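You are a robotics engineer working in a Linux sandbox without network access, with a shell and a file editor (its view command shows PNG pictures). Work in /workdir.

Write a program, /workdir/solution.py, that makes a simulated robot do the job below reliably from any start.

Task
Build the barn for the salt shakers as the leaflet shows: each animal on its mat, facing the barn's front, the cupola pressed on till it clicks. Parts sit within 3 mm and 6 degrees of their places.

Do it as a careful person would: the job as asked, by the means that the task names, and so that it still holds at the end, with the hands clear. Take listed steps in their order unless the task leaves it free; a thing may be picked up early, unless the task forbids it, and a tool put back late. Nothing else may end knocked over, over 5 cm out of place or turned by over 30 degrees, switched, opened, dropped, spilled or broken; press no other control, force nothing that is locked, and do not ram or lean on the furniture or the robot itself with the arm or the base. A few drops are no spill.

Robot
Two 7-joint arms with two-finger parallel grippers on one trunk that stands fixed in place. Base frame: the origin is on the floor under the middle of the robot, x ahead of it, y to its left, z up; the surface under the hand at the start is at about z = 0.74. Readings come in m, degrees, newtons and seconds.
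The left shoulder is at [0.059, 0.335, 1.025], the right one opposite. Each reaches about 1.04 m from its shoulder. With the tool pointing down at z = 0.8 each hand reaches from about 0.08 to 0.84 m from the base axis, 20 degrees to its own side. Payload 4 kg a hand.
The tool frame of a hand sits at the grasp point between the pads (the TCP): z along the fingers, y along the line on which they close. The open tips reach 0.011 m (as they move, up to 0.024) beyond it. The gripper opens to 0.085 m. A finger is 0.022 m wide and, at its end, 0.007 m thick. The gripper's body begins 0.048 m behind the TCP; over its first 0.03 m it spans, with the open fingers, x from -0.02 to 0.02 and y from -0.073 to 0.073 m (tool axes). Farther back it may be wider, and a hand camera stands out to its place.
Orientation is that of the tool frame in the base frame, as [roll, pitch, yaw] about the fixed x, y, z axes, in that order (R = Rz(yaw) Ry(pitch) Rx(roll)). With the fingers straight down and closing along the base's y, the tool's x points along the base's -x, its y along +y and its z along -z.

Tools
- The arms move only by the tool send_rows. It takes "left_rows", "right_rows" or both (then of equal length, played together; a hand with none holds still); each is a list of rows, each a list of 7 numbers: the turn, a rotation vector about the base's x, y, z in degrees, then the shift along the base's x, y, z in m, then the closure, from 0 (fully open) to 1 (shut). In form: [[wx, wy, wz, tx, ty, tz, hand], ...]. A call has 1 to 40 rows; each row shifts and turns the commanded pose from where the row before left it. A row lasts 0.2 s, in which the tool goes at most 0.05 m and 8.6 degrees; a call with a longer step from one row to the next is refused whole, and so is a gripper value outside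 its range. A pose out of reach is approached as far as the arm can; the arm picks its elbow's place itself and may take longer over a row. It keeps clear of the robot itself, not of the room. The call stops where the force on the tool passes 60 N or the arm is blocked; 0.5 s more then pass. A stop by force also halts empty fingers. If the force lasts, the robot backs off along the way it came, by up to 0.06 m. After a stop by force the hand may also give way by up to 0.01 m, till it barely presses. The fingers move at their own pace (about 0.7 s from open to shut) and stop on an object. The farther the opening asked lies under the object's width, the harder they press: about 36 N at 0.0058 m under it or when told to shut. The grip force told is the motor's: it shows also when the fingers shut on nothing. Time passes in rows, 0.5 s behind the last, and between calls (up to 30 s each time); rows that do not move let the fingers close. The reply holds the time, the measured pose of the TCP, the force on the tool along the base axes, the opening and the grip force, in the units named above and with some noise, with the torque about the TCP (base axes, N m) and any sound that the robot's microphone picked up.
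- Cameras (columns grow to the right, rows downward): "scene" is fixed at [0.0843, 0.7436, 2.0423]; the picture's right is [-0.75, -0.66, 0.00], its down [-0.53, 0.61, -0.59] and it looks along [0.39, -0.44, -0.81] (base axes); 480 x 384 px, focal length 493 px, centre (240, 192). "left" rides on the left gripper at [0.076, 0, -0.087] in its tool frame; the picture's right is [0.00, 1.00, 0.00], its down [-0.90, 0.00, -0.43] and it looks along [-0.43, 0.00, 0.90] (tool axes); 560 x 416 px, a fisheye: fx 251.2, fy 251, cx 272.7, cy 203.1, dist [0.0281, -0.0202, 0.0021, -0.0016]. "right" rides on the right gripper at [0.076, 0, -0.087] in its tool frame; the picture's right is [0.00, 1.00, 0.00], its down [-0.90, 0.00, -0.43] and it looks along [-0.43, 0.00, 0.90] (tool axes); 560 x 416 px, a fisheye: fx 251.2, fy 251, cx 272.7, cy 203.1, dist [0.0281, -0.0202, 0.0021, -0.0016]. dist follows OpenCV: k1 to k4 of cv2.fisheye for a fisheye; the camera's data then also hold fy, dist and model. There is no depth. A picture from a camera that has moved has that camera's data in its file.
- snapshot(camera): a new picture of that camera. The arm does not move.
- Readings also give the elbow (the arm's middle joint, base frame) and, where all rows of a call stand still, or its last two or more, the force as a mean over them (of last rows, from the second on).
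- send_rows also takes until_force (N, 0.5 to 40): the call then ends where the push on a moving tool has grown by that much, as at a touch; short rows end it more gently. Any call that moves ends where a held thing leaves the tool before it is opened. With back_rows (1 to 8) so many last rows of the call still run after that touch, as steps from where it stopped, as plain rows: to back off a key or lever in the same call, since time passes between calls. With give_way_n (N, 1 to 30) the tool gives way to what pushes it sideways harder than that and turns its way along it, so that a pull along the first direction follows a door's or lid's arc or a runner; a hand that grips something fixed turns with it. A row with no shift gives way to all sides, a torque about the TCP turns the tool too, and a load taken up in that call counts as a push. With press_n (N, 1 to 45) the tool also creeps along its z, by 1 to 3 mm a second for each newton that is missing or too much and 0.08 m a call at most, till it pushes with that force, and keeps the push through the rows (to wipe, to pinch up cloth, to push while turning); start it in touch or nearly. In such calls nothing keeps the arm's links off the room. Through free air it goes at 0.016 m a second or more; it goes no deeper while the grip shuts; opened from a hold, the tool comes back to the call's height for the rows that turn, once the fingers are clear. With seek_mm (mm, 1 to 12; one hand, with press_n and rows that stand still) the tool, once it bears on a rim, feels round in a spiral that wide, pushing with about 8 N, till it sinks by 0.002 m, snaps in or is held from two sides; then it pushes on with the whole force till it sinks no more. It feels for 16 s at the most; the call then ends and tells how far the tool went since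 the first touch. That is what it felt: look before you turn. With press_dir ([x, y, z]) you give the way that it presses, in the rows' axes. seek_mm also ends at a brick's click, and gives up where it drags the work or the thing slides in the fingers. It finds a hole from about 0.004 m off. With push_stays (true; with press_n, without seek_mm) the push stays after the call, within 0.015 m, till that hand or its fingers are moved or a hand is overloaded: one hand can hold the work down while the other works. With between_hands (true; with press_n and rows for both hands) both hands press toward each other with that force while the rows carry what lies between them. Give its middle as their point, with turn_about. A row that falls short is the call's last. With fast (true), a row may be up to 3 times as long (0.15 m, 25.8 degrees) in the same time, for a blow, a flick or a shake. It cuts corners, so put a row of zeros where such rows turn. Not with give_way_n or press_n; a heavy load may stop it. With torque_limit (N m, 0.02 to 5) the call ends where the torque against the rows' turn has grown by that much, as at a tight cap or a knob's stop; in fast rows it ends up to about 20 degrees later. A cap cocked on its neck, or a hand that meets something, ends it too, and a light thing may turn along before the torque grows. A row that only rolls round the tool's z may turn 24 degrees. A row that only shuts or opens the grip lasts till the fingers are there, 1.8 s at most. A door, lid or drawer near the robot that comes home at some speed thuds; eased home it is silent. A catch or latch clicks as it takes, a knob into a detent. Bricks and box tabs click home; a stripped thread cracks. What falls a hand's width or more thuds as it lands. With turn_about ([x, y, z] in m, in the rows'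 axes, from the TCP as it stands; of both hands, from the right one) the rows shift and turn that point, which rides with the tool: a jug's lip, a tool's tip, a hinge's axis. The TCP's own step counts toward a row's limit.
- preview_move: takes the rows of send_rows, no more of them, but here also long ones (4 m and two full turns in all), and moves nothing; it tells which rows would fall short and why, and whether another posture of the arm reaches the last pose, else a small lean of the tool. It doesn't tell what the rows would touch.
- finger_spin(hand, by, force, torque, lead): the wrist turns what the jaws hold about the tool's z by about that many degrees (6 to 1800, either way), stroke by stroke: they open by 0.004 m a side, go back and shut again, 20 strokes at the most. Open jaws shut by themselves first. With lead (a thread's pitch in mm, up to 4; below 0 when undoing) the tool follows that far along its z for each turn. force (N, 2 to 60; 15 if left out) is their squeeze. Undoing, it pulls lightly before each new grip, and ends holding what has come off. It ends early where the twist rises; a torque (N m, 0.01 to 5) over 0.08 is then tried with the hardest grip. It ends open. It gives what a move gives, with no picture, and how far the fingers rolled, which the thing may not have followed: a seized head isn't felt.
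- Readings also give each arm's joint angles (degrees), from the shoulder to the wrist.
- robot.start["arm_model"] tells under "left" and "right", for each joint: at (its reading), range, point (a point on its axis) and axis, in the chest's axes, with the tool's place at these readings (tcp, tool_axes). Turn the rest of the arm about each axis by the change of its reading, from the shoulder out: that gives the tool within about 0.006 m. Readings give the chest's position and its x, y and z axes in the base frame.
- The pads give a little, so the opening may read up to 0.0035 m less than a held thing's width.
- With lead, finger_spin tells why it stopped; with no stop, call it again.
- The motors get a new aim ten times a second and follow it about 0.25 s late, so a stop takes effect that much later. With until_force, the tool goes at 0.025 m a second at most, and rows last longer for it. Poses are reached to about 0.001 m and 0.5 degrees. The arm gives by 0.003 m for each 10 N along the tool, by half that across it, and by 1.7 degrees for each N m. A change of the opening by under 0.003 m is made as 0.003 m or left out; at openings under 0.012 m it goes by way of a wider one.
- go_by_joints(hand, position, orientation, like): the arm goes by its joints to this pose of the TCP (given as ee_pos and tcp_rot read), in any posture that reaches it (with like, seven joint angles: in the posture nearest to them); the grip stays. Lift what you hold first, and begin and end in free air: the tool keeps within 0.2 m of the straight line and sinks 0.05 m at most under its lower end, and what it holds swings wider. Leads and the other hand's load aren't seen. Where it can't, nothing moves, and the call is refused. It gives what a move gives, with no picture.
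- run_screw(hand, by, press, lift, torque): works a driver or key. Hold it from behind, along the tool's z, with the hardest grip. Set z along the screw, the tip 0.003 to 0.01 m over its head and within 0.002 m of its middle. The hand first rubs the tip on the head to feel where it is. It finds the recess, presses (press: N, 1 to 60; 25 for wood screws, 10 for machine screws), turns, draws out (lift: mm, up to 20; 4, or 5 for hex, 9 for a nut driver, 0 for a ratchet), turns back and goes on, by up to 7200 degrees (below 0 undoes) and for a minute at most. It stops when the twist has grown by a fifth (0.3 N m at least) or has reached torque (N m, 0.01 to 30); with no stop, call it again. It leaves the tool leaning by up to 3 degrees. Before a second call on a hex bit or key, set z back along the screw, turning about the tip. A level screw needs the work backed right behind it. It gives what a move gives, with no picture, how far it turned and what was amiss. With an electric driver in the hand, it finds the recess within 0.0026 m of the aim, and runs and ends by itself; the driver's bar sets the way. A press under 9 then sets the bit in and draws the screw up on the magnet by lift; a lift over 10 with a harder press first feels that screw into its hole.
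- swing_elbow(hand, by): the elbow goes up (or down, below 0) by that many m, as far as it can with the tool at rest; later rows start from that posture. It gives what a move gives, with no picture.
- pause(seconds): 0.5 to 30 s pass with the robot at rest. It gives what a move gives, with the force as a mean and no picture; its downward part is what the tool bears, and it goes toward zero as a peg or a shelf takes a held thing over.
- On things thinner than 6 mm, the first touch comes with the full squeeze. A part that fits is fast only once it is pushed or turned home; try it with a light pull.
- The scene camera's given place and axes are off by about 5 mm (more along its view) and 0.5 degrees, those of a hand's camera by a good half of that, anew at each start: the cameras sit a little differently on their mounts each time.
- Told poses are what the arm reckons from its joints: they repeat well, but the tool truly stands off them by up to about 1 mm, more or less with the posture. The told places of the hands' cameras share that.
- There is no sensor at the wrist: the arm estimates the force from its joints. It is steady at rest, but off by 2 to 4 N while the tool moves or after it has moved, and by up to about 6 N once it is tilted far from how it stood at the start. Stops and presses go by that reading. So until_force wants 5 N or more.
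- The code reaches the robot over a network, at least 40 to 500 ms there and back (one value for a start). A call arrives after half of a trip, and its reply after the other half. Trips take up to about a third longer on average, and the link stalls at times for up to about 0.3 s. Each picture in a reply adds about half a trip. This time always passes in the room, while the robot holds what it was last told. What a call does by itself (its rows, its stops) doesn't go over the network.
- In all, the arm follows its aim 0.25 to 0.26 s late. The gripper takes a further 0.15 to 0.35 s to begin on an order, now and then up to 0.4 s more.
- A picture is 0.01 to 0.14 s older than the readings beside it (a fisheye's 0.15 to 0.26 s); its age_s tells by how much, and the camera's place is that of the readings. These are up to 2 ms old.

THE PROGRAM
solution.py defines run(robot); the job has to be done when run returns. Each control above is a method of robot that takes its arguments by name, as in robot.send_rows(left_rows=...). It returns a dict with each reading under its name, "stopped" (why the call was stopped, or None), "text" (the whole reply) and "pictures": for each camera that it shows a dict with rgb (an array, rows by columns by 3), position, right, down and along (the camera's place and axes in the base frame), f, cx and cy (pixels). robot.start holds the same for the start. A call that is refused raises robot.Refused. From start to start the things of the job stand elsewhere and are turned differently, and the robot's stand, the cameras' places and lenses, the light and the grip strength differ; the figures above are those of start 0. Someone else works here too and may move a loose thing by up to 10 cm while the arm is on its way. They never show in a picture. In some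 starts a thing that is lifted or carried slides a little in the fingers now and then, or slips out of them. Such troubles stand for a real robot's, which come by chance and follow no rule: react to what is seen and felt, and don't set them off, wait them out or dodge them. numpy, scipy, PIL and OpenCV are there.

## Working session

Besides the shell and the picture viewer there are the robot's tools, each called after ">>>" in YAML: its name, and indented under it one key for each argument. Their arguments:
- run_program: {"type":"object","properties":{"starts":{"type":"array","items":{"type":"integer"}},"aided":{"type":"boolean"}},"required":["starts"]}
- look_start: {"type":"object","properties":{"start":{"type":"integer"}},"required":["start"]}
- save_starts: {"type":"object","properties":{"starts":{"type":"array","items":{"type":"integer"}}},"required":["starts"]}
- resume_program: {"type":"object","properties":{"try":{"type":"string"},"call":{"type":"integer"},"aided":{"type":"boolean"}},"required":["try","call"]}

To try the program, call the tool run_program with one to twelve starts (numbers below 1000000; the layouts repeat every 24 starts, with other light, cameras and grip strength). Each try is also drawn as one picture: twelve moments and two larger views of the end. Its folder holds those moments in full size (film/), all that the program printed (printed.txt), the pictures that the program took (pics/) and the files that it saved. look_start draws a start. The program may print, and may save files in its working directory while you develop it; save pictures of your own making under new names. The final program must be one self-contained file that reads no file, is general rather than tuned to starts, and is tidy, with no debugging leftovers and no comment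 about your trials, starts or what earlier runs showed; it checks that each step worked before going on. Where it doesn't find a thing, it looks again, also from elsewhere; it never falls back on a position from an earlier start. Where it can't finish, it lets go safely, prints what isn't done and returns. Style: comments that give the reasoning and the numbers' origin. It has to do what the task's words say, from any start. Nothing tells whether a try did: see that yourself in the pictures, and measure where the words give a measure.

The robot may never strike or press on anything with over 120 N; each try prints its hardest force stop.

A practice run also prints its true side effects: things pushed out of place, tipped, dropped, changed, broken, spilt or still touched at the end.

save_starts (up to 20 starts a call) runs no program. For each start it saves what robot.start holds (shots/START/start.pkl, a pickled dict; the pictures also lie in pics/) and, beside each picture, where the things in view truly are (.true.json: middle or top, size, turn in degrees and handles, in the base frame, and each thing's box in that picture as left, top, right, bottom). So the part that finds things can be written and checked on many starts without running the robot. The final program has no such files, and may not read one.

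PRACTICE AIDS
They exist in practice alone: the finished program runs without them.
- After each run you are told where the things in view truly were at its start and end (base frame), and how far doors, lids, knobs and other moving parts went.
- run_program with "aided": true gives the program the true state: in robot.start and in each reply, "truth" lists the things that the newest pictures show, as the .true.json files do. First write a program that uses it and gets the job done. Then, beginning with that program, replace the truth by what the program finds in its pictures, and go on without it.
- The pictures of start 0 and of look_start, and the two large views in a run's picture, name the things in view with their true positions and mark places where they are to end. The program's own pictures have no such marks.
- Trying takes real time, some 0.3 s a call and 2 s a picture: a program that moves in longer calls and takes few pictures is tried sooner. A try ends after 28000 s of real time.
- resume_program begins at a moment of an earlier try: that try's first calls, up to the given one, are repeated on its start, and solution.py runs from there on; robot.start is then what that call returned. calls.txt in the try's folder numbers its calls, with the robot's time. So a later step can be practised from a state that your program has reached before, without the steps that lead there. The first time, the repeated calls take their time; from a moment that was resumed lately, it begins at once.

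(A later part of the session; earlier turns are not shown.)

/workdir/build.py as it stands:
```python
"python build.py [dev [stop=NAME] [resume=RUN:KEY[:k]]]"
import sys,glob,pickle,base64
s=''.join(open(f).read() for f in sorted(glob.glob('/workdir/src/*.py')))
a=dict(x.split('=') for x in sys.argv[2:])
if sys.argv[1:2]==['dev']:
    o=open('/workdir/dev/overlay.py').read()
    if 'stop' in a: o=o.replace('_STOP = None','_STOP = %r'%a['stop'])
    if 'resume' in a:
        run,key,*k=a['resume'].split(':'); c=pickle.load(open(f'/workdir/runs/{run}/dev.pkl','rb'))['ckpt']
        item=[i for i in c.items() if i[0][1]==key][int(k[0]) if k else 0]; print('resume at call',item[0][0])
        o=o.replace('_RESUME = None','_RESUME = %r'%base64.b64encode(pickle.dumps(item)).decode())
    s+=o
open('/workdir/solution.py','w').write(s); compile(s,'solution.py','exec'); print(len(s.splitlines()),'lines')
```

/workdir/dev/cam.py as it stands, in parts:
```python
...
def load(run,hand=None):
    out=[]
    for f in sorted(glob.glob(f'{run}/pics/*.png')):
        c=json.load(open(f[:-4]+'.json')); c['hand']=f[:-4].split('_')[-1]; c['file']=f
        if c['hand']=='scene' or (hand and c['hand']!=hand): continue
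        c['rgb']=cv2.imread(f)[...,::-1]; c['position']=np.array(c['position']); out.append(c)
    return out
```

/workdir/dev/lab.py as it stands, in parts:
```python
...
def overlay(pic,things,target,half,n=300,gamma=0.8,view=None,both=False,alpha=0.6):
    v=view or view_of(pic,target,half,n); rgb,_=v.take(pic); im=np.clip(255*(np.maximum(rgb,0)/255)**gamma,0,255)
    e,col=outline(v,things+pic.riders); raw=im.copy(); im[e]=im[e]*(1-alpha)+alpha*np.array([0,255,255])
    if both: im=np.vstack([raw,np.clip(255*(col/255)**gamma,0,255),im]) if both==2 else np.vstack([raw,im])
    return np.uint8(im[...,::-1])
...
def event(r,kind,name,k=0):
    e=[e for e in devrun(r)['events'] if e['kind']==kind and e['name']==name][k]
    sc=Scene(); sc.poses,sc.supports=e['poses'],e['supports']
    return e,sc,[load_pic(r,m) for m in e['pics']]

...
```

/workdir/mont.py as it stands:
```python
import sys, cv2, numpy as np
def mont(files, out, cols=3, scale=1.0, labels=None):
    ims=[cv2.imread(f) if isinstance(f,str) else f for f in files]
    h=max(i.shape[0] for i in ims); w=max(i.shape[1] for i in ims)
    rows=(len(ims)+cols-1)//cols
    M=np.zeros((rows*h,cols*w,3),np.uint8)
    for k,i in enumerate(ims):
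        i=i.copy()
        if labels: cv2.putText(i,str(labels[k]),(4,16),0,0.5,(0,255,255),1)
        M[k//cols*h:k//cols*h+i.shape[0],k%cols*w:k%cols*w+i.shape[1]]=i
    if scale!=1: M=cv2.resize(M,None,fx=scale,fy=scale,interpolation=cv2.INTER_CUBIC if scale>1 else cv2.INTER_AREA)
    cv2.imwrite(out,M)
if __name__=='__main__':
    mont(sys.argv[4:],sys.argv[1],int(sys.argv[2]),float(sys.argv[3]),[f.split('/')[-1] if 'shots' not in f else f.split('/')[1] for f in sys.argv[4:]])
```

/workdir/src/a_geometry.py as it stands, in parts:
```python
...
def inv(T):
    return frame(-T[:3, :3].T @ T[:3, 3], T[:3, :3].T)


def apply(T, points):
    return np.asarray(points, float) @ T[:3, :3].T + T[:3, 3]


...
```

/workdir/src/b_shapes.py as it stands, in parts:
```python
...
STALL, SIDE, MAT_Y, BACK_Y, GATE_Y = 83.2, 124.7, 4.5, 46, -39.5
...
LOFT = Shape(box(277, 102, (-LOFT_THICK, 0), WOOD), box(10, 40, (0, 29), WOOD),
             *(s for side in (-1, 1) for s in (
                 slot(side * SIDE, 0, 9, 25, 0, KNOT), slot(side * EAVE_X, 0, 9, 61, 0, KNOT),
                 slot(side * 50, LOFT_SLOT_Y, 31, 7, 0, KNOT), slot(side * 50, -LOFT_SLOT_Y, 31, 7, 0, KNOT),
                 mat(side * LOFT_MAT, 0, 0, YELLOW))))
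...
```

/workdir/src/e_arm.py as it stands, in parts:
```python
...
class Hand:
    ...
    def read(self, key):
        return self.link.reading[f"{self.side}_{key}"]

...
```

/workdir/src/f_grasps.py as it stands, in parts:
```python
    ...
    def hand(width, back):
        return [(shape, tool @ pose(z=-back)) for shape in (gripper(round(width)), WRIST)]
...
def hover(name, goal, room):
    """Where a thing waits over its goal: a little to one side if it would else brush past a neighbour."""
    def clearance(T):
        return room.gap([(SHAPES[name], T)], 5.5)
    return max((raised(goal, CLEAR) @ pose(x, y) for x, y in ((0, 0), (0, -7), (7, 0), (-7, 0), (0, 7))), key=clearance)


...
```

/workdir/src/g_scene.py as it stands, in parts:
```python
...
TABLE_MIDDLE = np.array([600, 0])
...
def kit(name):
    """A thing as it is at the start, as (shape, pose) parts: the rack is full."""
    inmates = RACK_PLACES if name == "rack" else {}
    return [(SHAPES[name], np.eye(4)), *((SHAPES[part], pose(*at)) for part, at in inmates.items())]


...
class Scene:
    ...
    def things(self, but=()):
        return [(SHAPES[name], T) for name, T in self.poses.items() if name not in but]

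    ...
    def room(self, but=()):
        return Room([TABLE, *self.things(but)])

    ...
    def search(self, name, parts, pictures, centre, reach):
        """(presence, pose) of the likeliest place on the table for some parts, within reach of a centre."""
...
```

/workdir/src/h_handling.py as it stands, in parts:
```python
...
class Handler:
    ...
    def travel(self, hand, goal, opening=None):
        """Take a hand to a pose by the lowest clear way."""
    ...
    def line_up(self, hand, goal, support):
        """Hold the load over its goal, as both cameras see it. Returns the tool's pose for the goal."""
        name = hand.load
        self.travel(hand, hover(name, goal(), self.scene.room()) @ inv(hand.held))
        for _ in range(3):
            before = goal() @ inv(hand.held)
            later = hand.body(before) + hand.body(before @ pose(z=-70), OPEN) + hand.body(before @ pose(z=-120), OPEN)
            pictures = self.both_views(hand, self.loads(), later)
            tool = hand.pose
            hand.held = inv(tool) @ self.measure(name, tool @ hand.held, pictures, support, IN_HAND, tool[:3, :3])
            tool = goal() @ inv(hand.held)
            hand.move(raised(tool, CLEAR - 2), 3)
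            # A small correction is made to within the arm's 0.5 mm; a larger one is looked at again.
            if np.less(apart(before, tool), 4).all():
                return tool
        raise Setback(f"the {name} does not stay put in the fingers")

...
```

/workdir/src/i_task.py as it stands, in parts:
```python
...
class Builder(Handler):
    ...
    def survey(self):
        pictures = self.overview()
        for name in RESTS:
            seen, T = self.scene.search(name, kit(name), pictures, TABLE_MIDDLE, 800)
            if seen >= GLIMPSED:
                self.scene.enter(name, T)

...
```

```bash
cd /workdir; python - <<'E'
def sub(f,a,b):
    s=open(f).read(); assert s.count(a)==1,(f,a,s.count(a)); open(f,'w').write(s.replace(a,b))
sub('src/i_task.py','''            seen, T = self.scene.search(name, kit(name), pictures, TABLE_MIDDLE, 800)
''','''            centre, reach = TABLE_MIDDLE, 800
            if name == "leaflet" and "rack" in self.scene.poses:
                # It is only in the way where it stands close behind the rack; farther off, the table's edges mimic it.
                centre, reach = apply(self.scene.poses["rack"], (0, 330, 0))[:2], 300
            seen, T = self.scene.search(name, kit(name), pictures, centre, reach)
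''')
sub('src/h_handling.py','''        name = hand.load
        self.travel(hand, hover(name, goal(), self.scene.room()) @ inv(hand.held))
        for _ in range(3):
''','''        name = hand.load
        self.travel(hand, hover(name, goal(), self.scene.room()) @ inv(hand.held))
        if not support:         # any place on the table close to the goal will do
            return goal() @ inv(hand.held)
        for _ in range(3):
''')
E
python build.py dev
```

```text
1893 lines
```

>>> run_program:
  starts: [15,0,4,7]
  aided: true

```text
start 15: the program ran to its end; ended at 756 s after 289 calls; force stops 0; side effects: sb loft is still touched; picture: runs/011_start15/film.png
truly, at the start (base frame, m): barn base middle [0.56, -0.045, 0.75], turned -84.0 degrees; back wall middle [0.662, 0.27, 0.796], turned -96.0 degrees; end wall middle [0.568, 0.335, 0.8], turned -96.0 degrees; end wall middle [0.557, 0.225, 0.8], turned -96.0 degrees; stall divider middle [0.519, 0.34, 0.776], turned -96.0 degrees; stall divider middle [0.507, 0.231, 0.776], turned -96.0 degrees; stall gate middle [0.473, 0.388, 0.765], turned -96.0 degrees; stall gate middle [0.463, 0.291, 0.765], turned -96.0 degrees; stall gate middle [0.453, 0.193, 0.765], turned -96.0 degrees; barn gable middle [0.612, 0.275, 0.805], turned -96.0 degrees; loft rail middle [0.413, 0.296, 0.762], turned -96.0 degrees; loft floor middle [0.49, -0.392, 0.76], turned 87.0 degrees; barn roof middle [0.707, -0.353, 0.819], turned 77.0 degrees; weather vane middle [0.712, -0.127, 0.745], turned -17.0 degrees; farm cow shaker middle [0.38, -0.107, 0.77], turned 61.0 degrees; farm pig shaker middle [0.445, 0.085, 0.759], turned 6.0 degrees
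truly, at the end (base frame, m): barn base middle [0.56, -0.045, 0.75], turned -84.0 degrees; back wall middle [0.606, -0.041, 0.8], turned -84.0 degrees; end wall middle [0.552, 0.079, 0.804], turned 6.0 degrees; stall divider middle [0.56, -0.003, 0.78], turned -174.0 degrees; stall gate middle [0.513, 0.034, 0.769], turned -84.0 degrees; stall gate middle [0.53, -0.131, 0.769], turned -84.0 degrees; barn gable middle [0.612, 0.275, 0.805], turned -96.0 degrees; loft rail middle [0.413, 0.296, 0.762], turned -96.0 degrees; loft floor middle [0.565, -0.044, 0.883], turned 96.0 degrees; barn roof middle [0.707, -0.353, 0.819], turned 77.0 degrees; weather vane middle [0.718, -0.129, 0.745], turned 6.0 degrees; farm cow shaker middle [0.551, 0.037, 0.79], turned -84.0 degrees; farm rabbit shaker middle [0.572, -0.129, 0.796], turned -81.0 degrees; farm hen shaker middle [0.375, -0.243, 0.771], turned -91.0 degrees; farm owl shaker middle [0.372, -0.169, 0.774], turned -83.0 degrees; cupola middle [0.366, -0.433, 0.756], turned 65.0 degrees
Setback with the loft: the loft does not go down into its place.
 new
    try: r = old(self, *a, **k)
             ~~~^^^^^^^^^^^^^^^
  File "solution.py", line 1558, in place
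    raise Setback(f"the {name} does not go down into its place")
<run_path>.Setback: the loft does not go down into its place

During handling of the above exception, another exception occurred:

Traceback (most recent call last):
  File "solution.py", line 1890, in run
    try: b.build()
         ~~~~~~~^^
  File "solution.py", line 1792, in build
    self.recover()
    ~~~~~~~~~~~~^^
  File "solution.py", line 1780, in recover
    raise RuntimeError("holding")
RuntimeError: holding

calls 289 t 756 cpu 98

start 0: the program ran to its end; ended at 963 s after 342 calls; force stops 0; side effects: sb loft is still touched; picture: runs/011_start0/film.png
truly, at the start (base frame, m): barn base middle [0.679, -0.002, 0.75], turned 152.0 degrees; back wall middle [0.674, 0.39, 0.796], turned -86.0 degrees; end wall middle [0.571, 0.437, 0.8], turned -86.0 degrees; end wall middle [0.579, 0.327, 0.8], turned -86.0 degrees; stall divider middle [0.521, 0.433, 0.776], turned -86.0 degrees; stall divider middle [0.529, 0.324, 0.776], turned -86.0 degrees; stall gate middle [0.468, 0.472, 0.765], turned -86.0 degrees; stall gate middle [0.475, 0.375, 0.765], turned -86.0 degrees; stall gate middle [0.483, 0.277, 0.765], turned -86.0 degrees; barn gable middle [0.625, 0.386, 0.805], turned -86.0 degrees; loft rail middle [0.425, 0.371, 0.762], turned -86.0 degrees; loft floor middle [0.532, -0.29, 0.76], turned 83.0 degrees; barn roof middle [0.811, -0.313, 0.819], turned 100.0 degrees; weather vane middle [0.679, 0.168, 0.745], turned -178.0 degrees; farm cow shaker middle [0.539, 0.167, 0.77], turned -115.0 degrees; farm pig shaker middle [0.463, 0.053, 0.759], turned -105.0 degrees
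truly, at the end (base frame, m): barn base middle [0.591, 0.036, 0.75], turned -80.0 degrees; back wall middle [0.636, 0.045, 0.8], turned -80.0 degrees; end wall middle [0.574, 0.159, 0.804], turned -170.0 degrees; end wall middle [0.617, -0.086, 0.804], turned -170.0 degrees; stall divider middle [0.589, 0.078, 0.78], turned 10.0 degrees; stall divider middle [0.603, -0.004, 0.78], turned -170.0 degrees; stall gate middle [0.537, 0.11, 0.769], turned -80.0 degrees; stall gate middle [0.553, 0.029, 0.769], turned -80.0 degrees; stall gate middle [0.567, -0.053, 0.769], turned -80.0 degrees; barn gable middle [0.625, 0.386, 0.805], turned -86.0 degrees; loft rail middle [0.425, 0.371, 0.762], turned -86.0 degrees; loft floor middle [0.598, 0.038, 0.883], turned -80.0 degrees; barn roof middle [0.811, -0.313, 0.819], turned 100.0 degrees; weather vane middle [0.679, 0.168, 0.745], turned -178.0 degrees; farm cow shaker middle [0.576, 0.119, 0.79], turned -79.0 degrees; farm rabbit shaker middle [0.609, -0.045, 0.796], turned -80.0 degrees
Setback with the rabbit: the rabbit is not quite in its place.
Setback with the loft: the loft is not quite in its place.
Setback with the loft: the loft is not to be seen where it should be.
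: r = old(self, *a, **k)
             ~~~^^^^^^^^^^^^^^^
  File "solution.py", line 1509, in measure
    raise Setback(f"the {name} is not to be seen where it should be")
<run_path>.Setback: the loft is not to be seen where it should be

During handling of the above exception, another exception occurred:

Traceback (most recent call last):
  File "solution.py", line 1890, in run
    try: b.build()
         ~~~~~~~^^
  File "solution.py", line 1792, in build
    self.recover()
    ~~~~~~~~~~~~^^
  File "solution.py", line 1780, in recover
    raise RuntimeError("holding")
RuntimeError: holding

calls 342 t 962 cpu 102

start 4: the program ran to its end; ended at 1008 s after 371 calls; force stops 0; side effects: sb loft is still touched; picture: runs/011_start4/film.png
truly, at the start (base frame, m): barn base middle [0.872, -0.087, 0.75], turned 127.0 degrees; back wall middle [0.714, 0.297, 0.796], turned -78.0 degrees; end wall middle [0.604, 0.329, 0.8], turned -78.0 degrees; end wall middle [0.628, 0.222, 0.8], turned -78.0 degrees; stall divider middle [0.555, 0.319, 0.776], turned -78.0 degrees; stall divider middle [0.579, 0.211, 0.776], turned -78.0 degrees; stall gate middle [0.497, 0.35, 0.765], turned -78.0 degrees; stall gate middle [0.518, 0.254, 0.765], turned -78.0 degrees; stall gate middle [0.539, 0.159, 0.765], turned -78.0 degrees; barn gable middle [0.665, 0.286, 0.805], turned -78.0 degrees; loft rail middle [0.469, 0.244, 0.762], turned -78.0 degrees; loft floor middle [0.631, -0.381, 0.76], turned -97.0 degrees; barn roof middle [0.82, -0.408, 0.819], turned -77.0 degrees; weather vane middle [0.616, -0.151, 0.745], turned -103.0 degrees; farm cow shaker middle [0.591, 0.041, 0.77], turned -113.0 degrees; farm pig shaker middle [0.47, -0.052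, 0.759], turned 43.0 degrees
truly, at the end (base frame, m): barn base middle [0.591, -0.055, 0.75], turned -80.0 degrees; back wall middle [0.637, -0.047, 0.8], turned -80.0 degrees; end wall middle [0.574, 0.068, 0.804], turned 10.0 degrees; stall divider middle [0.588, -0.014, 0.78], turned -170.0 degrees; barn gable middle [0.665, 0.286, 0.805], turned -78.0 degrees; loft rail middle [0.47, 0.244, 0.762], turned -78.0 degrees; loft floor middle [0.589, -0.056, 0.884], turned -80.0 degrees; barn roof middle [0.82, -0.408, 0.819], turned -77.0 degrees; weather vane middle [0.74, -0.151, 0.745], turned 9.0 degrees; farm cow shaker middle [0.578, 0.027, 0.79], turned -80.0 degrees; farm rabbit shaker middle [0.609, -0.139, 0.796], turned -77.0 degrees; farm hen shaker middle [0.445, -0.256, 0.771], turned -90.0 degrees; farm owl shaker middle [0.434, -0.144, 0.774], turned -79.0 degrees; cupola middle [0.487, -0.518, 0.756], turned 46.0 degrees; parts holder middle [0.592, 0.27, 0.748], turned -78.0 degrees; barn leaflet middle [0.899, 0.323, 0.873], turned -86.0 degrees
Setback with the loft: the loft does not go down into its place.
 new
    try: r = old(self, *a, **k)
             ~~~^^^^^^^^^^^^^^^
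  File "solution.py", line 1558, in place
    raise Setback(f"the {name} does not go down into its place")
<run_path>.Setback: the loft does not go down into its place

During handling of the above exception, another exception occurred:

Traceback (most recent call last):
  File "solution.py", line 1890, in run
    try: b.build()
         ~~~~~~~^^
  File "solution.py", line 1792, in build
    self.recover()
    ~~~~~~~~~~~~^^
  File "solution.py", line 1780, in recover
    raise RuntimeError("holding")
RuntimeError: holding

calls 371 t 1007 cpu 103

start 7: the program ran to its end; ended at 781 s after 304 calls; force stops 0; side effects: sb loft is still touched; picture: runs/011_start7/film.png
truly, at the start (base frame, m): barn base middle [0.717, 0.027, 0.75], turned 96.0 degrees; back wall middle [0.718, 0.345, 0.796], turned -91.0 degrees; end wall middle [0.619, 0.401, 0.8], turned -91.0 degrees; end wall middle [0.617, 0.291, 0.8], turned -91.0 degrees; stall divider middle [0.569, 0.402, 0.776], turned -91.0 degrees; stall divider middle [0.567, 0.292, 0.776], turned -91.0 degrees; stall gate middle [0.52, 0.446, 0.765], turned -91.0 degrees; stall gate middle [0.518, 0.348, 0.765], turned -91.0 degrees; stall gate middle [0.517, 0.25, 0.765], turned -91.0 degrees; barn gable middle [0.668, 0.346, 0.805], turned -91.0 degrees; loft rail middle [0.468, 0.349, 0.762], turned -91.0 degrees; loft floor middle [0.57, -0.294, 0.76], turned 93.0 degrees; barn roof middle [0.717, -0.29, 0.819], turned 86.0 degrees; weather vane middle [0.418, 0.165, 0.745], turned -170.0 degrees; farm cow shaker middle [0.445, 0.024, 0.77], turned -85.0 degrees; farm pig shaker middle [0.556, 0.133, 0.759], turned -89.0 degrees
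truly, at the end (base frame, m): barn base middle [0.57, 0.034, 0.75], turned -89.0 degrees; back wall middle [0.617, 0.035, 0.8], turned -89.0 degrees; end wall middle [0.574, 0.159, 0.804], turned -180.0 degrees; end wall middle [0.576, -0.09, 0.804], turned 1.0 degrees; stall divider middle [0.575, 0.076, 0.78], turned -179.0 degrees; stall divider middle [0.575, -0.007, 0.78], turned -180.0 degrees; stall gate middle [0.531, 0.117, 0.769], turned -90.0 degrees; stall gate middle [0.531, 0.034, 0.769], turned -90.0 degrees; stall gate middle [0.531, -0.049, 0.769], turned -89.0 degrees; barn gable middle [0.669, 0.345, 0.805], turned -91.0 degrees; loft rail middle [0.469, 0.349, 0.762], turned -91.0 degrees; loft floor middle [0.577, 0.036, 0.882], turned -90.0 degrees; barn roof middle [0.717, -0.29, 0.819], turned 86.0 degrees; weather vane middle [0.418, 0.165, 0.745], turned -170.0 degrees; farm cow shaker middle [0.569, 0.119, 0.79], turned -89.0 degrees; farm pig shaker middle [0.571, 0.035, 0.779], turned -90.0 degrees
Setback with the loft: the loft does not go down into its place.
 new
    try: r = old(self, *a, **k)
             ~~~^^^^^^^^^^^^^^^
  File "solution.py", line 1558, in place
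    raise Setback(f"the {name} does not go down into its place")
<run_path>.Setback: the loft does not go down into its place

During handling of the above exception, another exception occurred:

Traceback (most recent call last):
  File "solution.py", line 1890, in run
    try: b.build()
         ~~~~~~~^^
  File "solution.py", line 1792, in build
    self.recover()
    ~~~~~~~~~~~~^^
  File "solution.py", line 1780, in recover
    raise RuntimeError("holding")
RuntimeError: holding

calls 304 t 781 cpu 96
```

```bash
cd /workdir; grep -v "   \. " runs/011_start15/log.txt | grep -v "refit" | cut -c1-170 | head -120; grep -A60 "===== loft" runs/011_start15/log.txt | cut -c1-230 | head -32
```

```text
  20   47.0 search rack p0.82 [537.2 282.6 756.  -96.1]
  20   47.0 search base p0.89 [560.  -45.1 760.  -84. ]
  20   47.0 search loft p0.83 [ 490.1 -392.6  750.    86.8]
  20   47.0 search roof p0.76 [ 706.1 -353.1  750.    77.3]
  20   47.0 search leaflet p0.64 [736.6 271.  746.  -84.5]
  20   47.0 search owl p0.73 [ 372.3 -169.1  740.   -85. ]
  20   47.0 search hen p0.86 [ 376.  -242.1  740.   -90.5]
  20   47.0 search pig p0.67 [444.3  89.9 740.    5.1]
  20   47.0 search cupola p0.88 [ 367.4 -431.8  740.  -119.8]
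  20   47.0 search rabbit p0.69 [ 384.2 -338.4  740.   -87.6]
  20   47.0 search cow p0.67 [ 375.2 -103.3  740.    60.5]
  20   47.0 search vane p0.82 [ 714.  -119.5  746.2  -15.7]
  20   47.0 ===== lay_base
  22   85.8 GRIP vane right tip [ 0.  -2.4 21. ] w 52.2 lean 0 open 59 margin 8.0
  31  104.9 lower above -0.3
  38  121.4 measure vane views [37, 36] p0.85 shift [ 0.5 -0.4 -0.8 -0.1  0.4  0.7] rel 
  38  121.4 ===== back wall
  41  130.2 GRIP back wall left tip [-0.  0. 68.] w 8 lean 0 open 22 margin 7.0
  51  157.4 measure back wall views [51, 50] p0.90 shift [-0.2  0.2  0.5  0.4  0.   0.2] rel [ 1.3 -0.  16.4  0.3 -0.1  0.4]
  53  162.4 lower above 0.7
  59  176.6 measure back wall views [57, 56] p0.91 shift [-0.4 -0.3  0.  -0.   0.  -0.1] rel [ 0.6  0.   0.7  0.1 -0.   0.1]
  59  176.6 ===== right end wall
  62  184.6 GRIP right end wall left tip [-15.9   0.   72.3] w 8 lean 15 open 28 margin 8.0
  72  214.6 measure right end wall views [72, 71] p0.92 shift [-0.7  1.   0.1 -0.1 -0.   0.5] rel [-7.2  1.9 17.2  0.1  0.1  0.7]
  74  220.0 lower above 0.3
  79  229.1 measure right end wall views [78, 77] p0.94 shift [-0.1 -0.4  0.2  0.1 -0.  -0.3] rel [ 0.4 -0.2  0.6  0.  -0.  -0. ]
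  79  229.1 ===== left end wall
  81  238.1 GRIP left end wall left tip [ 0.  0. 72.] w 8 lean 0 open 28 margin 8.0
  92  268.9 measure left end wall views [92, 91] p0.92 shift [-0.9  1.2  0.7 -0.   0.   0.2] rel [-7.7  0.8 17.8  0.1  0.2  0.1]
  94  274.3 lower above 1.1
 100  284.7 measure left end wall views [99, 98] p0.93 shift [ 0.1  0.2 -0.3 -0.1 -0.1  0.2] rel [ 0.3  0.2  0.8 -0.   0.   0.2]
 100  284.7 ===== cow
 102  293.3 GRIP cow left tip [ -0.  -16.4  41.6] w 23.7 lean 18 open 44 margin 8.0
 112  320.2 measure cow views [112, 111] p0.59 shift [ 0.2 -1.  -0.2  0.8  0.1 -0.9] rel [-0.1 -0.5 15.5  1.2  0.2 -1. ]
 114  325.7 lower above -0.3
 119  334.7 measure cow views [118, 117] p0.74 shift [ 0.5 -0.8  0.4 -0.3 -0.  -0.1] rel [ 0.6 -0.4  0.2  0.1  0.1 -0.4]
 119  334.7 ===== pig
 121  338.6 GRIP pig left tip [ 0.   2.  15.8] w 30 lean 0 open 44 margin 3.8
 130  367.2 measure pig views [130, 129] p0.70 shift [ 0.1 -0.6 -0.1  0.7  0.4  0.7] rel [ 0.4 -0.7 15.5  0.8  0.1  0.7]
 132  372.5 lower above 0.1
 137  383.7 measure pig views [136, 135] p0.78 shift [-0.2  0.1  0.4  0.4  0.3 -0.5] rel [ 0.4  0.6  0.5  0.6  0.5 -0.6]
 137  383.7 ===== rabbit
 142  394.8 GRIP rabbit right tip [ 1.  -7.  54.1] w 18.4 lean 7 open 38 margin 7.9
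 151  419.0 measure rabbit views [151, 150] p0.63 shift [ 2.6 -0.7  1.  -0.3 -2.5  0.1] rel [ 3.9 -1.8 16.2 -0.4 -2.4 -0.1]
 153  424.9 lower above 0.4
 158  435.5 measure rabbit views [157, 156] p0.67 shift [ 0.8 -0.1 -0.3 -0.3  0.7  2. ] rel [0.8 1.3 0.2 0.  0.6 2.1]
 158  435.5 ===== right divider
 162  446.5 GRIP right divider left tip [ 0.  0. 35.] w 8 lean 0 open 28 margin 8.0
 173  477.5 measure right divider views [173, 172] p0.59 shift [-0.3 -0.   0.4 -1.2  0.5 -1.6] rel [ -6.4   0.2  17.8  -0.9  -1.9 178. ]
 175  483.2 lower above 0.8
 183  500.8 measure right divider views [180, 179] p0.79 shift [ 0.1  0.3 -0.3 -0.4 -0.2  1.1] rel [   0.5    0.7    0.5   -0.3    1.  -179.1]
 183  500.8 ===== left divider
 185  506.9 GRIP left divider left tip [ 0.  0. 35.] w 8 lean 0 open 28 margin 8.0
 194  531.2 measure left divider views [194, 193] p0.72 shift [-0.2 -0.5  0.3  0.6  0.2  0.2] rel [  -7.2    0.2   14.9    0.4   -1.1 -179.6]
 197  538.0 lower above 0.6
 202  547.1 measure left divider views [201, 200] p0.82 shift [-0.1 -0.8 -0.1  0.1  0.  -0.2] rel [  0.3   0.8   0.5  -0.2  -0.6 179.6]
 202  547.1 ===== right gate
 205  559.1 GRIP right gate right tip [ 0.  -5.4 11.2] w 67.6 lean 15 open 85 margin 8.0
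 214  583.2 measure right gate views [214, 213] p0.75 shift [-2.1 -0.6 -0.1 -0.3 -0.7 -0. ] rel [-2.4  0.  15.4 -0.2 -0.4  0.3]
 216  588.5 lower above -0.6
 221  598.2 measure right gate views [220, 219] p0.83 shift [ 0.4  0.1  0.1 -0.4  0.2  0. ] rel [-0.6  0.  -0.5 -0.2  0.2  0.2]
 221  598.2 ===== middle gate
 224  606.5 GRIP middle gate left tip [-23.   0.  17.] w 6 lean 0 open 26 margin 8.0
 233  631.0 measure middle gate views [233, 232] p0.80 shift [-0.1 -0.9 -0.4  0.9 -0.3  0.2] rel [-0.5 -8.3 16.7  1.3 -0.3  0.2]
 235  636.6 lower above 0.2
 240  646.1 measure middle gate views [239, 238] p0.86 shift [-0.4 -0.4 -0.5 -0.7 -0.  -0.1] rel [-0.3 -0.1 -0.4 -0.4  0.   0.1]
 240  646.1 ===== left gate
 242  653.0 GRIP left gate left tip [23.  0. 17.] w 6 lean 0 open 26 margin 8.0
 251  678.3 measure left gate views [251, 250] p0.81 shift [-0.1 -0.5 -0.7  1.1  0.5 -0.1] rel [-1.2 -6.5 16.7  1.6  0.3 -0.3]
 253  683.8 lower above 0.1
 258  693.9 measure left gate views [257, 256] p0.86 shift [ 0.1 -0.1 -0.3 -0.5  0.1  0.1] rel [-0.4  0.3 -0.2 -0.1 -0.1  0.4]
 258  693.9 ===== loft
 262  704.8 GRIP loft right tip [ 0.  0. 10.] w 10 lean 0 open 30 margin 8.0
 271  723.8 measure loft views [271, 270] p0.89 shift [-0.6 -0.1  1.7 -0.2 -0.2  0.2] rel [  0.7  -1.2  17.9   0.9  -0.3 179.7]
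 273  729.2 lower above 2.7
 278  735.5 measure loft views [278, 277] p0.89 shift [ 0.2  0.1  0.1  0.  -0.  -0.1] rel [   0.4   -0.5   16.4   -0.4   -0.1 -179.9]
 280  740.8 lower above 2.8
 286  748.5 measure loft views [286, 285] p0.89 shift [-0.1  0.   0.3  0.1  0.  -0. ] rel [  -0.3   -0.1   15.8   -0.3   -0.2 -179.9]
 288  753.8 lower above 3.3
 289  756.0 !! place the loft does not go down into its place
 289  756.0 !! fit_in the loft does not go down into its place
 289  756.0 Traceback (most recent call last):
  File "solution.py", line 1788, in build
    job()
    ~~~^^
  File "solution.py", line 1832, in new
    try: r = old(self, *a, **k)
             ~~~^^^^^^^^^^^^^^^
  File "solution.py", line 1763, in fit_in
    self.carry(name, lambda: [self.scene.poses["base"] @ place for place in places], support)
    ~~~~~~~~~~^^^^^^^^^^^^^^^^^^^^^^^^^^^^^^^^^^^^^^^^^^^^^^^^^^^^^^^^^^^^^^^^^^^^^^^^^^^^^^^
  File "solution.py", line 1576, in carry
    self.place(plan.hand, plan.grasp, lambda: goals()[plan.goal], support)
    ~~~~~~~~~~^^^^^^^^^^^^^^^^^^^^^^^^^^^^^^^^^^^^^^^^^^^^^^^^^^^^^^^^^^^^
  File "solution.py", line 1832, in new
    try: r = old(self, *a, **k)
             ~~~^^^^^^^^^^^^^^^
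  File "solution.py", line 1558, in place
    raise Setback(f"the {name} does not go down into its place")
<run_path>.Setback: the loft does not go down into its place

During handling of the above exception, another exception occurred:

Traceback (most recent call last):
  File "solution.py", line 1890, in run
    try: b.build()
         ~~~~~~~^^
  File "solution.py", line 1792, in build
    self.recover()
    ~~~~~~~~~~~~^^
  File "solution.py", line 1780, in recover
    raise RuntimeError("holding")
RuntimeError: holding

 258  693.9 ===== loft
 259  700.1    . l 24  [ 370.2  490.2 1112.4] F [-0.2  0.6 -0.6] w85.1 q [-14   4  15  90  -1  86  59] 
 260  701.5    . l 4  [ 370.   490.2 1110. ] F [-0.4  0.1  0.5] w84.8 q [-14   4  15  90  -1  86  59] 
 261  704.8    . r 13  [ 489.2 -392.6  854.4] F [ 0.   1.6 -0.6] w29.6 q [-16  31 -11 105   8  45  -2] 
 262  704.8 refit loft True p0.82 moved [ 0.3  0.4  0.  -0.1] at [ 489.7 -392.2  750.    86.7]
 262  704.8 GRIP loft right tip [ 0.  0. 10.] w 10 lean 0 open 30 margin 8.0
 263  706.6    . r 4  [ 489.2 -392.6  854.5] F [ 0.1  1.6 -0.6] w29.6 q [-16  31 -11 105   8  45  -2] 
 264  710.2    . r 15 {'until_force': 7} [ 489.7 -392.2  784.7] F [ 0.3  1.1 -0.2] w29.6 q [-14  39  -9 108   9  34  -3] 
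 265  711.4    . r 1  [ 489.7 -392.3  784.8] F [-0.1  1.   1. ] w9.9 q [-14  39  -9 108   9  34  -3] 
 266  712.9    . r 4  [ 488.8 -392.6  800.7] F [ 0.1 -0.4 -2.1] w9.9 q [-15  37  -9 108   9  36  -3] 
 267  718.3    . r 24  [563.2 -45.5 925.4] F [-0.9 -0.1 -1.5] w9.9 q [ 22  43 -14  67  10  71 -30] 
 268  719.9    . r 5 {'until_force': 7} [563.4 -45.1 909.7] F [ 0.3  0.  -2.2] w9.9 q [ 22  44 -14  69  10  69 -30] 
 269  723.8    . l 15  [499.8 143.8 979.3] F [-2.9  2.3 -0.6] w85.1 q [ 11  12  -4 114 -27  31   1] 
 271  723.8 refit base True p0.85 moved [-0.1  0.9  0.   0.4] at [560.2 -45.1 760.  -83.8]
 271  723.8 measure loft views [271, 270] p0.89 shift [-0.6 -0.1  1.7 -0.2 -0.2  0.2] rel [  0.7  -1.2  17.9   0.9  -0.3 179.7]
 272  726.7    . r 5  [564.6 -44.2 906.6] F [-1.1 -1.1 -0.5] w9.9 q [ 22  44 -14  68  10  69 -30] 
 273  729.2    . r 9 {'until_force': 8} [564.2 -44.3 894.8] F [-0.5 -1.   5.5] w9.9 q [ 22  45 -14  70  10  67 -30] 
 273  729.2 lower above 2.7
 274  731.4    . r 8  [564.5 -44.3 908.6] F [ 0.2  0.8 -4.1] w9.9 q [ 22  44 -14  68  10  69 -30] 
 275  733.6    . r 8  [564.3 -44.7 933.4] F [ 2.3  0.6 -2.2] w9.9 q [ 22  43 -14  66  10  73 -30] 
 276  735.5    . r 6 {'until_force': 7} [564.3 -44.7 908.4] F [ 0.9 -0.9 -2.7] w9.9 q [ 22  44 -14  68  10  69 -30] 
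 278  735.5 refit base True p0.84 moved [-0. -0.  0.  0.] at [560.1 -45.  760.  -83.8]
 278  735.5 measure loft views [278, 277] p0.89 shift [ 0.2  0.1  0.1  0.  -0.  -0.1] rel [   0.4   -0.5   16.4   -0.4   -0.1 -179.9]
 279  738.3    . r 4  [564.4 -44.4 906.4] F [ 0.   0.3 -2.6] w9.9 q [ 22  44 -14  68  10  69 -30] 
 280  740.8    . r 9 {'until_force': 8} [564.3 -44.7 894.8] F [-1.  -2.   3.7] w9.9 q [ 23  45 -13  70  10  67 -30] 
 280  740.8 lower above 2.8
 281  743.0    . r 8  [564.3 -45.1 909.2] F [-0.6  1.5 -2.2] w9.9 q [ 23  44 -14  68  10  69 -30] 
 282  744.5    . r 4  [564.4 -43.6 907.5] F [-0.7  0.7 -2.5] w9.9 q [ 23  44 -14  68  10  69 -30] 
 283  746.7    . r 8  [564.4 -43.8 932.9] F [ 1.  -0.3 -4.1] w9.9 q [ 23  43 -14  66  10  73 -30] 
 284  748.5    . r 6 {'until_force': 7} [564.5 -43.9 907.4] F [-0.5  1.  -1.3] w9.9 q [ 23  44 -13  68  10  69 -30] 
 286  748.5 refit base True p0.82 moved [ 0.  -0.1  0.  -0. ] at [560.  -45.1 760.  -83.8]
 286  748.5 measure loft views [286, 285] p0.89 shift [-0.1  0.   0.3  0.1  0.  -0. ] rel [  -0.3   -0.1   15.8   -0.3   -0.2 -179.9]
```

View /workdir/runs/011_start15/film.png

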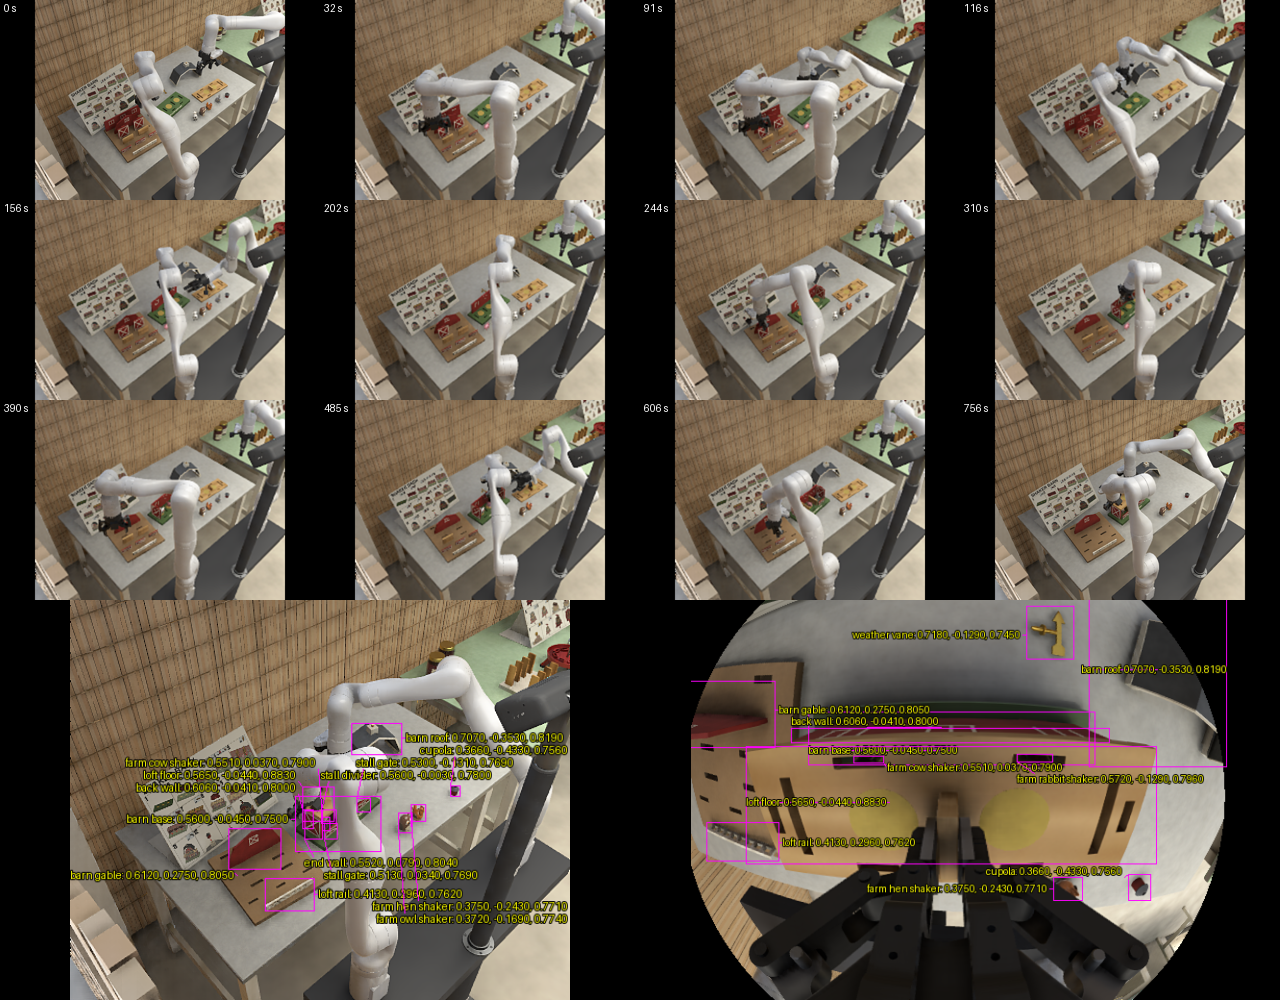

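```bash
cd /workdir; python - <<'E'
import json,glob
seen={}
for f in glob.glob('shots/*/pics/*.true.json')+glob.glob('shots/*/*.true.json'):
    d=json.load(open(f)); d=d if isinstance(d,list) else d.get('things',d)
    for t in d: seen.setdefault(t['name'],t)
for k,t in seen.items(): print(k,{a:b for a,b in t.items() if a not in('name','box')})
E
for s in 0 4 7; do grep -v "   \. " runs/011_start$s/log.txt | grep -E "^ *[0-9]+ +[0-9.]+ (measure|lower|!!|GRIP base)" | cut -c12-170 | awk '{printf "%s\n",$0}' | sed 's/views \[[0-9, ]*\]//; s/  */ /g' > v/s$s.txt; done; grep -E "base|rabbit|loft|!!" v/s0.txt;  echo; grep -E "base|rabbit|loft" v/s4.txt; grep -E "lower" v/s0.txt v/s4.txt v/s7.txt| awk '{printf "%s ",$NF}'
```

```text
barn base {'centre': [0.761, -0.014, 0.75], 'size': [0.296, 0.132, 0.02], 'yaw': 40.0, 'tilt': 0, 'foot_top_z': [0.74, 0.76]}
back wall {'centre': [0.696, 0.396, 0.796], 'size': [0.257, 0.008, 0.099], 'yaw': -89.0, 'tilt': 0, 'foot_top_z': [0.746, 0.845]}
end wall {'centre': [0.596, 0.45, 0.8], 'size': [0.072, 0.008, 0.109], 'yaw': -89.0, 'tilt': 0, 'foot_top_z': [0.746, 0.855]}
stall divider {'centre': [0.546, 0.449, 0.776], 'size': [0.072, 0.008, 0.06], 'yaw': -89.0, 'tilt': 0, 'foot_top_z': [0.746, 0.806]}
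stall gate {'centre': [0.495, 0.492, 0.765], 'size': [0.068, 0.006, 0.038], 'yaw': -89.0, 'tilt': 0, 'foot_top_z': [0.746, 0.784]}
barn gable {'centre': [0.646, 0.395, 0.805], 'size': [0.19, 0.006, 0.119], 'yaw': -89.0, 'tilt': 0, 'foot_top_z': [0.746, 0.865]}
loft rail {'centre': [0.446, 0.393, 0.762], 'size': [0.17, 0.006, 0.032], 'yaw': -89.0, 'tilt': 0, 'foot_top_z': [0.746, 0.778]}
loft floor {'centre': [0.49, -0.29, 0.76], 'size': [0.276, 0.102, 0.04], 'yaw': -90.0, 'tilt': 0, 'foot_top_z': [0.74, 0.78]}
barn roof {'centre': [0.78, -0.329, 0.819], 'size': [0.228, 0.094, 0.159], 'yaw': -82.0, 'tilt': 0, 'foot_top_z': [0.74, 0.899]}
weather vane {'centre': [0.542, 0.218, 0.745], 'size': [0.052, 0.012, 0.041], 'yaw': 91.0, 'tilt': 100, 'foot_top_z': [0.735, 0.755]}
farm cow shaker {'centre': [0.553, 0.072, 0.77], 'size': [0.029, 0.047, 0.06], 'yaw': -48.0, 'tilt': 0, 'foot_top_z': [0.74, 0.8]}
farm pig shaker {'centre': [0.356, 0.061, 0.759], 'size': [0.029, 0.047, 0.039], 'yaw': 72.0, 'tilt': 0, 'foot_top_z': [0.74, 0.779]}
farm rabbit shaker {'centre': [0.432, -0.37, 0.776], 'size': [0.035, 0.045, 0.073], 'yaw': -49.0, 'tilt': 0, 'foot_top_z': [0.74, 0.813]}
 GRIP base right tip [ 0. -1.7 -5.5] w 74.2 lean 6 open 76 margin 8.0
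 measure base p0.94 shift [-0.6 1. -0.7 -0.4 -0. 0.1] rel 
 measure rabbit p0.59 shift [ 1.6 -1.3 0.5 -0.6 -1.6 -0. ] rel [ 1.8 -1. 16.3 -0.6 -1.3 -0.2]
 measure rabbit p0.64 shift [ 1.3 0.2 -0.6 -0.5 0.7 0.8] rel [ 1.9 0.8 0. -0.6 0.9 0.6]
 !! fit_in the rabbit is not quite in its place
 measure rabbit p0.69 shift [ 2.1 1.4 1.2 0.9 -3.9 4.2] rel [ 1.4 1.2 16.6 0.9 -3.9 4.3]
 measure rabbit p0.66 shift [ 0.3 0.4 0.6 -0. -0.5 0.2] rel [ 0.6 0.4 14. -0. -0.7 0.2]
 measure rabbit p0.73 shift [ 0.1 -0.5 -0.5 0.5 -0.1 -0. ] rel [ 0.1 0.7 0.9 0.7 -0.1 0.2]
 measure loft p0.87 shift [-0.9 0.1 1.6 -0.1 -0.1 -0.1] rel [-1.7 -0.3 17.3 -0.1 -0.1 -0.1]
 measure loft p0.84 shift [-1.1 0.9 -1.8 -0.5 -0.1 0.2] rel [-1.5 0.7 13.9 -0.6 -0.2 0.1]
 measure loft p0.83 shift [-1.5 -2.4 -1.4 0.4 0.1 -0.9] rel [-1.9 -2.4 1.1 0.2 0.1 -0.8]
 !! fit_in the loft is not quite in its place
 !! measure the loft is not to be seen where it should be
 !! place the loft is not to be seen where it should be
 !! fit_in the loft is not to be seen where it should be

 GRIP base right tip [ 0. -6.4 -1.7] w 74.2 lean 36 open 76 margin 8.0
 measure base p0.89 shift [-0.9 2.2 -0.2 0.3 0.1 0.1] rel 
 GRIP base right tip [ 0. -3.3 -4.7] w 74.2 lean 12 open 76 margin 8.0
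 measure base p0.90 shift [ 0.7 0.6 0. -0.1 -0. 0.4] rel 
 measure rabbit p0.61 shift [ 3. -0.8 0.8 0.1 -1.7 -0.1] rel [ 3.8 -1. 16.7 0.2 -1.5 -0.3]
 measure rabbit p0.67 shift [ 1.5 0. -0.4 -0.4 0.1 2.2] rel [ 1.8 0.2 0.1 -0.4 0.4 2.3]
 measure loft p0.87 shift [-1.3 -1.1 1.6 -0.1 0.1 -0.2] rel [ 1.4 0.9 17.2 -0.5 -0.2 179.6]
 measure loft p0.84 shift [-0.2 -3.4 0.7 -0.2 0.5 0.4] rel [ 0.3 3.2 15.9 1.1 -0.2 -179.9]
 measure loft p0.76 shift [-0.2 -1. -1.5 -0.2 -0.1 -0.6] rel [ 0.1 1. 14. 0.2 -0.4 179.3]
 !! place the loft does not go down into its place
 !! fit_in the loft does not go down into its place
-0.0 -0.1 1.2 0.7 0.9 0.7 0.4 0.7 1.3 1.7 1.5 -0.1 0.4 0.1 3.4 2.0 0.2 -0.1 0.1 -0.1 -0.4 0.7 0.4 0.2 0.1 0.4 0.5 0.3 0.2 -0.4 -0.2 -0.7 7.5 12.7 11.1 -0.3 0.1 0.9 0.7 0.8 0.4 0.6 0.2 0.7 0.4 -0.7 -0.4 0.4 3.0 3.7 3.4 
```

```bash
cd /workdir; grep -A40 "===== loft" runs/011_start4/log.txt | cut -c1-150 | sed -n 9,40p; cat > t.py <<'E'
exec(open('dev/lab.py').read())
r='011_start4'
ims=[]
for k in (0,1):
    e,sc,P=event(r,'measure','loft',k)
    th=sc.things()+[(LOFT,e['T'])]
    for p in P:
        for x in (-SIDE,SIDE):
            ims.append(overlay(p,th,apply(sc.poses['base'],(x,4.5,98)),55,320,alpha=.5))
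cv2.imwrite('v/a.png',np.vstack([np.hstack(ims[:4]),np.hstack(ims[4:])]))
E
python t.py
```

```text
 349  965.0    . r 4  [ 631.2 -381.9  800.8] F [-0.8  0.3 -4. ] w10.0 q [-4 50  1 77 -1 54 -1] 
 350  970.5    . r 24  [595.1 -55.7 925.3] F [-1.5  0.2 -4.2] w10.0 q [ 26  45  -3  60   2  74 -19] 
 351  972.3    . r 5 {'until_force': 7} [595.8 -55.7 908.5] F [-1.5 -0.5 -4. ] w10.0 q [ 26  46  -3  62   2  72 -19] 
 352  976.6    . l 16  [531.6 135.1 982.3] F [ 0.  -0.3  1.8] w85.2 q [-17  20 -40 108   0  30 -24] 
 354  976.6 refit base True p0.84 moved [ 0.3  0.4 -0.   0.1] at [591.8 -56.2 759.7 -80.1]
 354  976.6 measure loft views [354, 353] p0.87 shift [-1.3 -1.1  1.6 -0.1  0.1 -0.2] rel [  1.4   0.9  17.2  -0.5  -0.2 179.6]
 355  980.0    . r 5  [594.4 -55.1 905.9] F [-1.   1.2 -5.1] w10.0 q [ 26  46  -3  62   2  71 -19] 
 356  982.2    . r 9 {'until_force': 8} [594.7 -54.6 899.1] F [-0.8 -0.3 -0.9] w10.0 q [ 27  47  -2  63   3  71 -19] stopped in row 7 (right hand): th
 356  982.2 lower above 7.5
 357  984.2    . r 6  [594.4 -54.7 907.4] F [-0.9 -1.1 -4.8] w10.0 q [ 26  46  -3  62   2  72 -19] 
 358  986.6    . r 8  [594.1 -54.8 932.2] F [ 0.4  0.3 -6.1] w10.0 q [ 26  45  -3  59   2  76 -19] 
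 359  988.6    . r 6 {'until_force': 7} [594.2 -54.6 906.8] F [-0.9  0.1 -5.3] w10.0 q [ 26  46  -3  62   2  72 -19] 
 361  988.6 refit base True p0.83 moved [-0.1 -0.5  0.  -0.1] at [591.3 -56.2 759.7 -80.1]
 361  988.6 measure loft views [361, 360] p0.84 shift [-0.2 -3.4  0.7 -0.2  0.5  0.4] rel [   0.3    3.2   15.9    1.1   -0.2 -179.9]
 362  992.2    . r 5  [590.5 -55.7 904.9] F [-0.1 -1.5 -4.8] w10.0 q [ 26  46  -3  64   2  71 -19] 
 363  994.0    . r 9 {'until_force': 8} [591.1 -55.1 903.6] F [-1.3 -2.8 -3.1] w10.0 q [ 26  46  -3  64   2  71 -19] stopped in row 5 (right hand): th
 363  994.0 lower above 12.7
 364  995.6    . r 4  [590.7 -56.2 906.6] F [ 0.4 -2.3 -5. ] w10.0 q [ 26  46  -3  64   2  71 -18] 
 365  998.0    . r 8  [590.7 -55.7 931.9] F [-0.4  0.7 -3.7] w10.0 q [ 26  44  -3  61   2  74 -18] 
 366 1000.0    . r 6 {'until_force': 7} [591.  -55.6 906.5] F [ 0.2 -0.6 -1.5] w10.0 q [ 26  46  -3  63   2  71 -18] 
 368 1000.0 refit base True p0.61 moved [ 0.3 -0.2  0.   0.2] at [591.2 -56.5 759.7 -79.9]
 368 1000.0 measure loft views [368, 367] p0.76 shift [-0.2 -1.  -1.5 -0.2 -0.1 -0.6] rel [  0.1   1.   14.    0.2  -0.4 179.3]
 369 1003.7    . r 5  [590.2 -56.2 905.9] F [-0.1 -1.2 -2.6] w10.0 q [ 26  46  -3  63   2  72 -18] 
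 370 1005.7    . r 9 {'until_force': 8} [589.8 -55.6 903.6] F [ 0.  -0.3 -0.4] w10.0 q [ 26  46  -3  64   2  71 -18] stopped in row 6 (right hand): th
 370 1005.7 lower above 11.1
 371 1007.4    . r 5  [589.5 -55.7 908.6] F [ 0.  -0.8 -4.1] w10.0 q [ 26  46  -3  63   2  72 -18] 
 371 1007.4 !! place the loft does not go down into its place
 371 1007.4 !! fit_in the loft does not go down into its place
 371 1007.4 Traceback (most recent call last):
  File "solution.py", line 1788, in build
    job()
    ~~~^^
```

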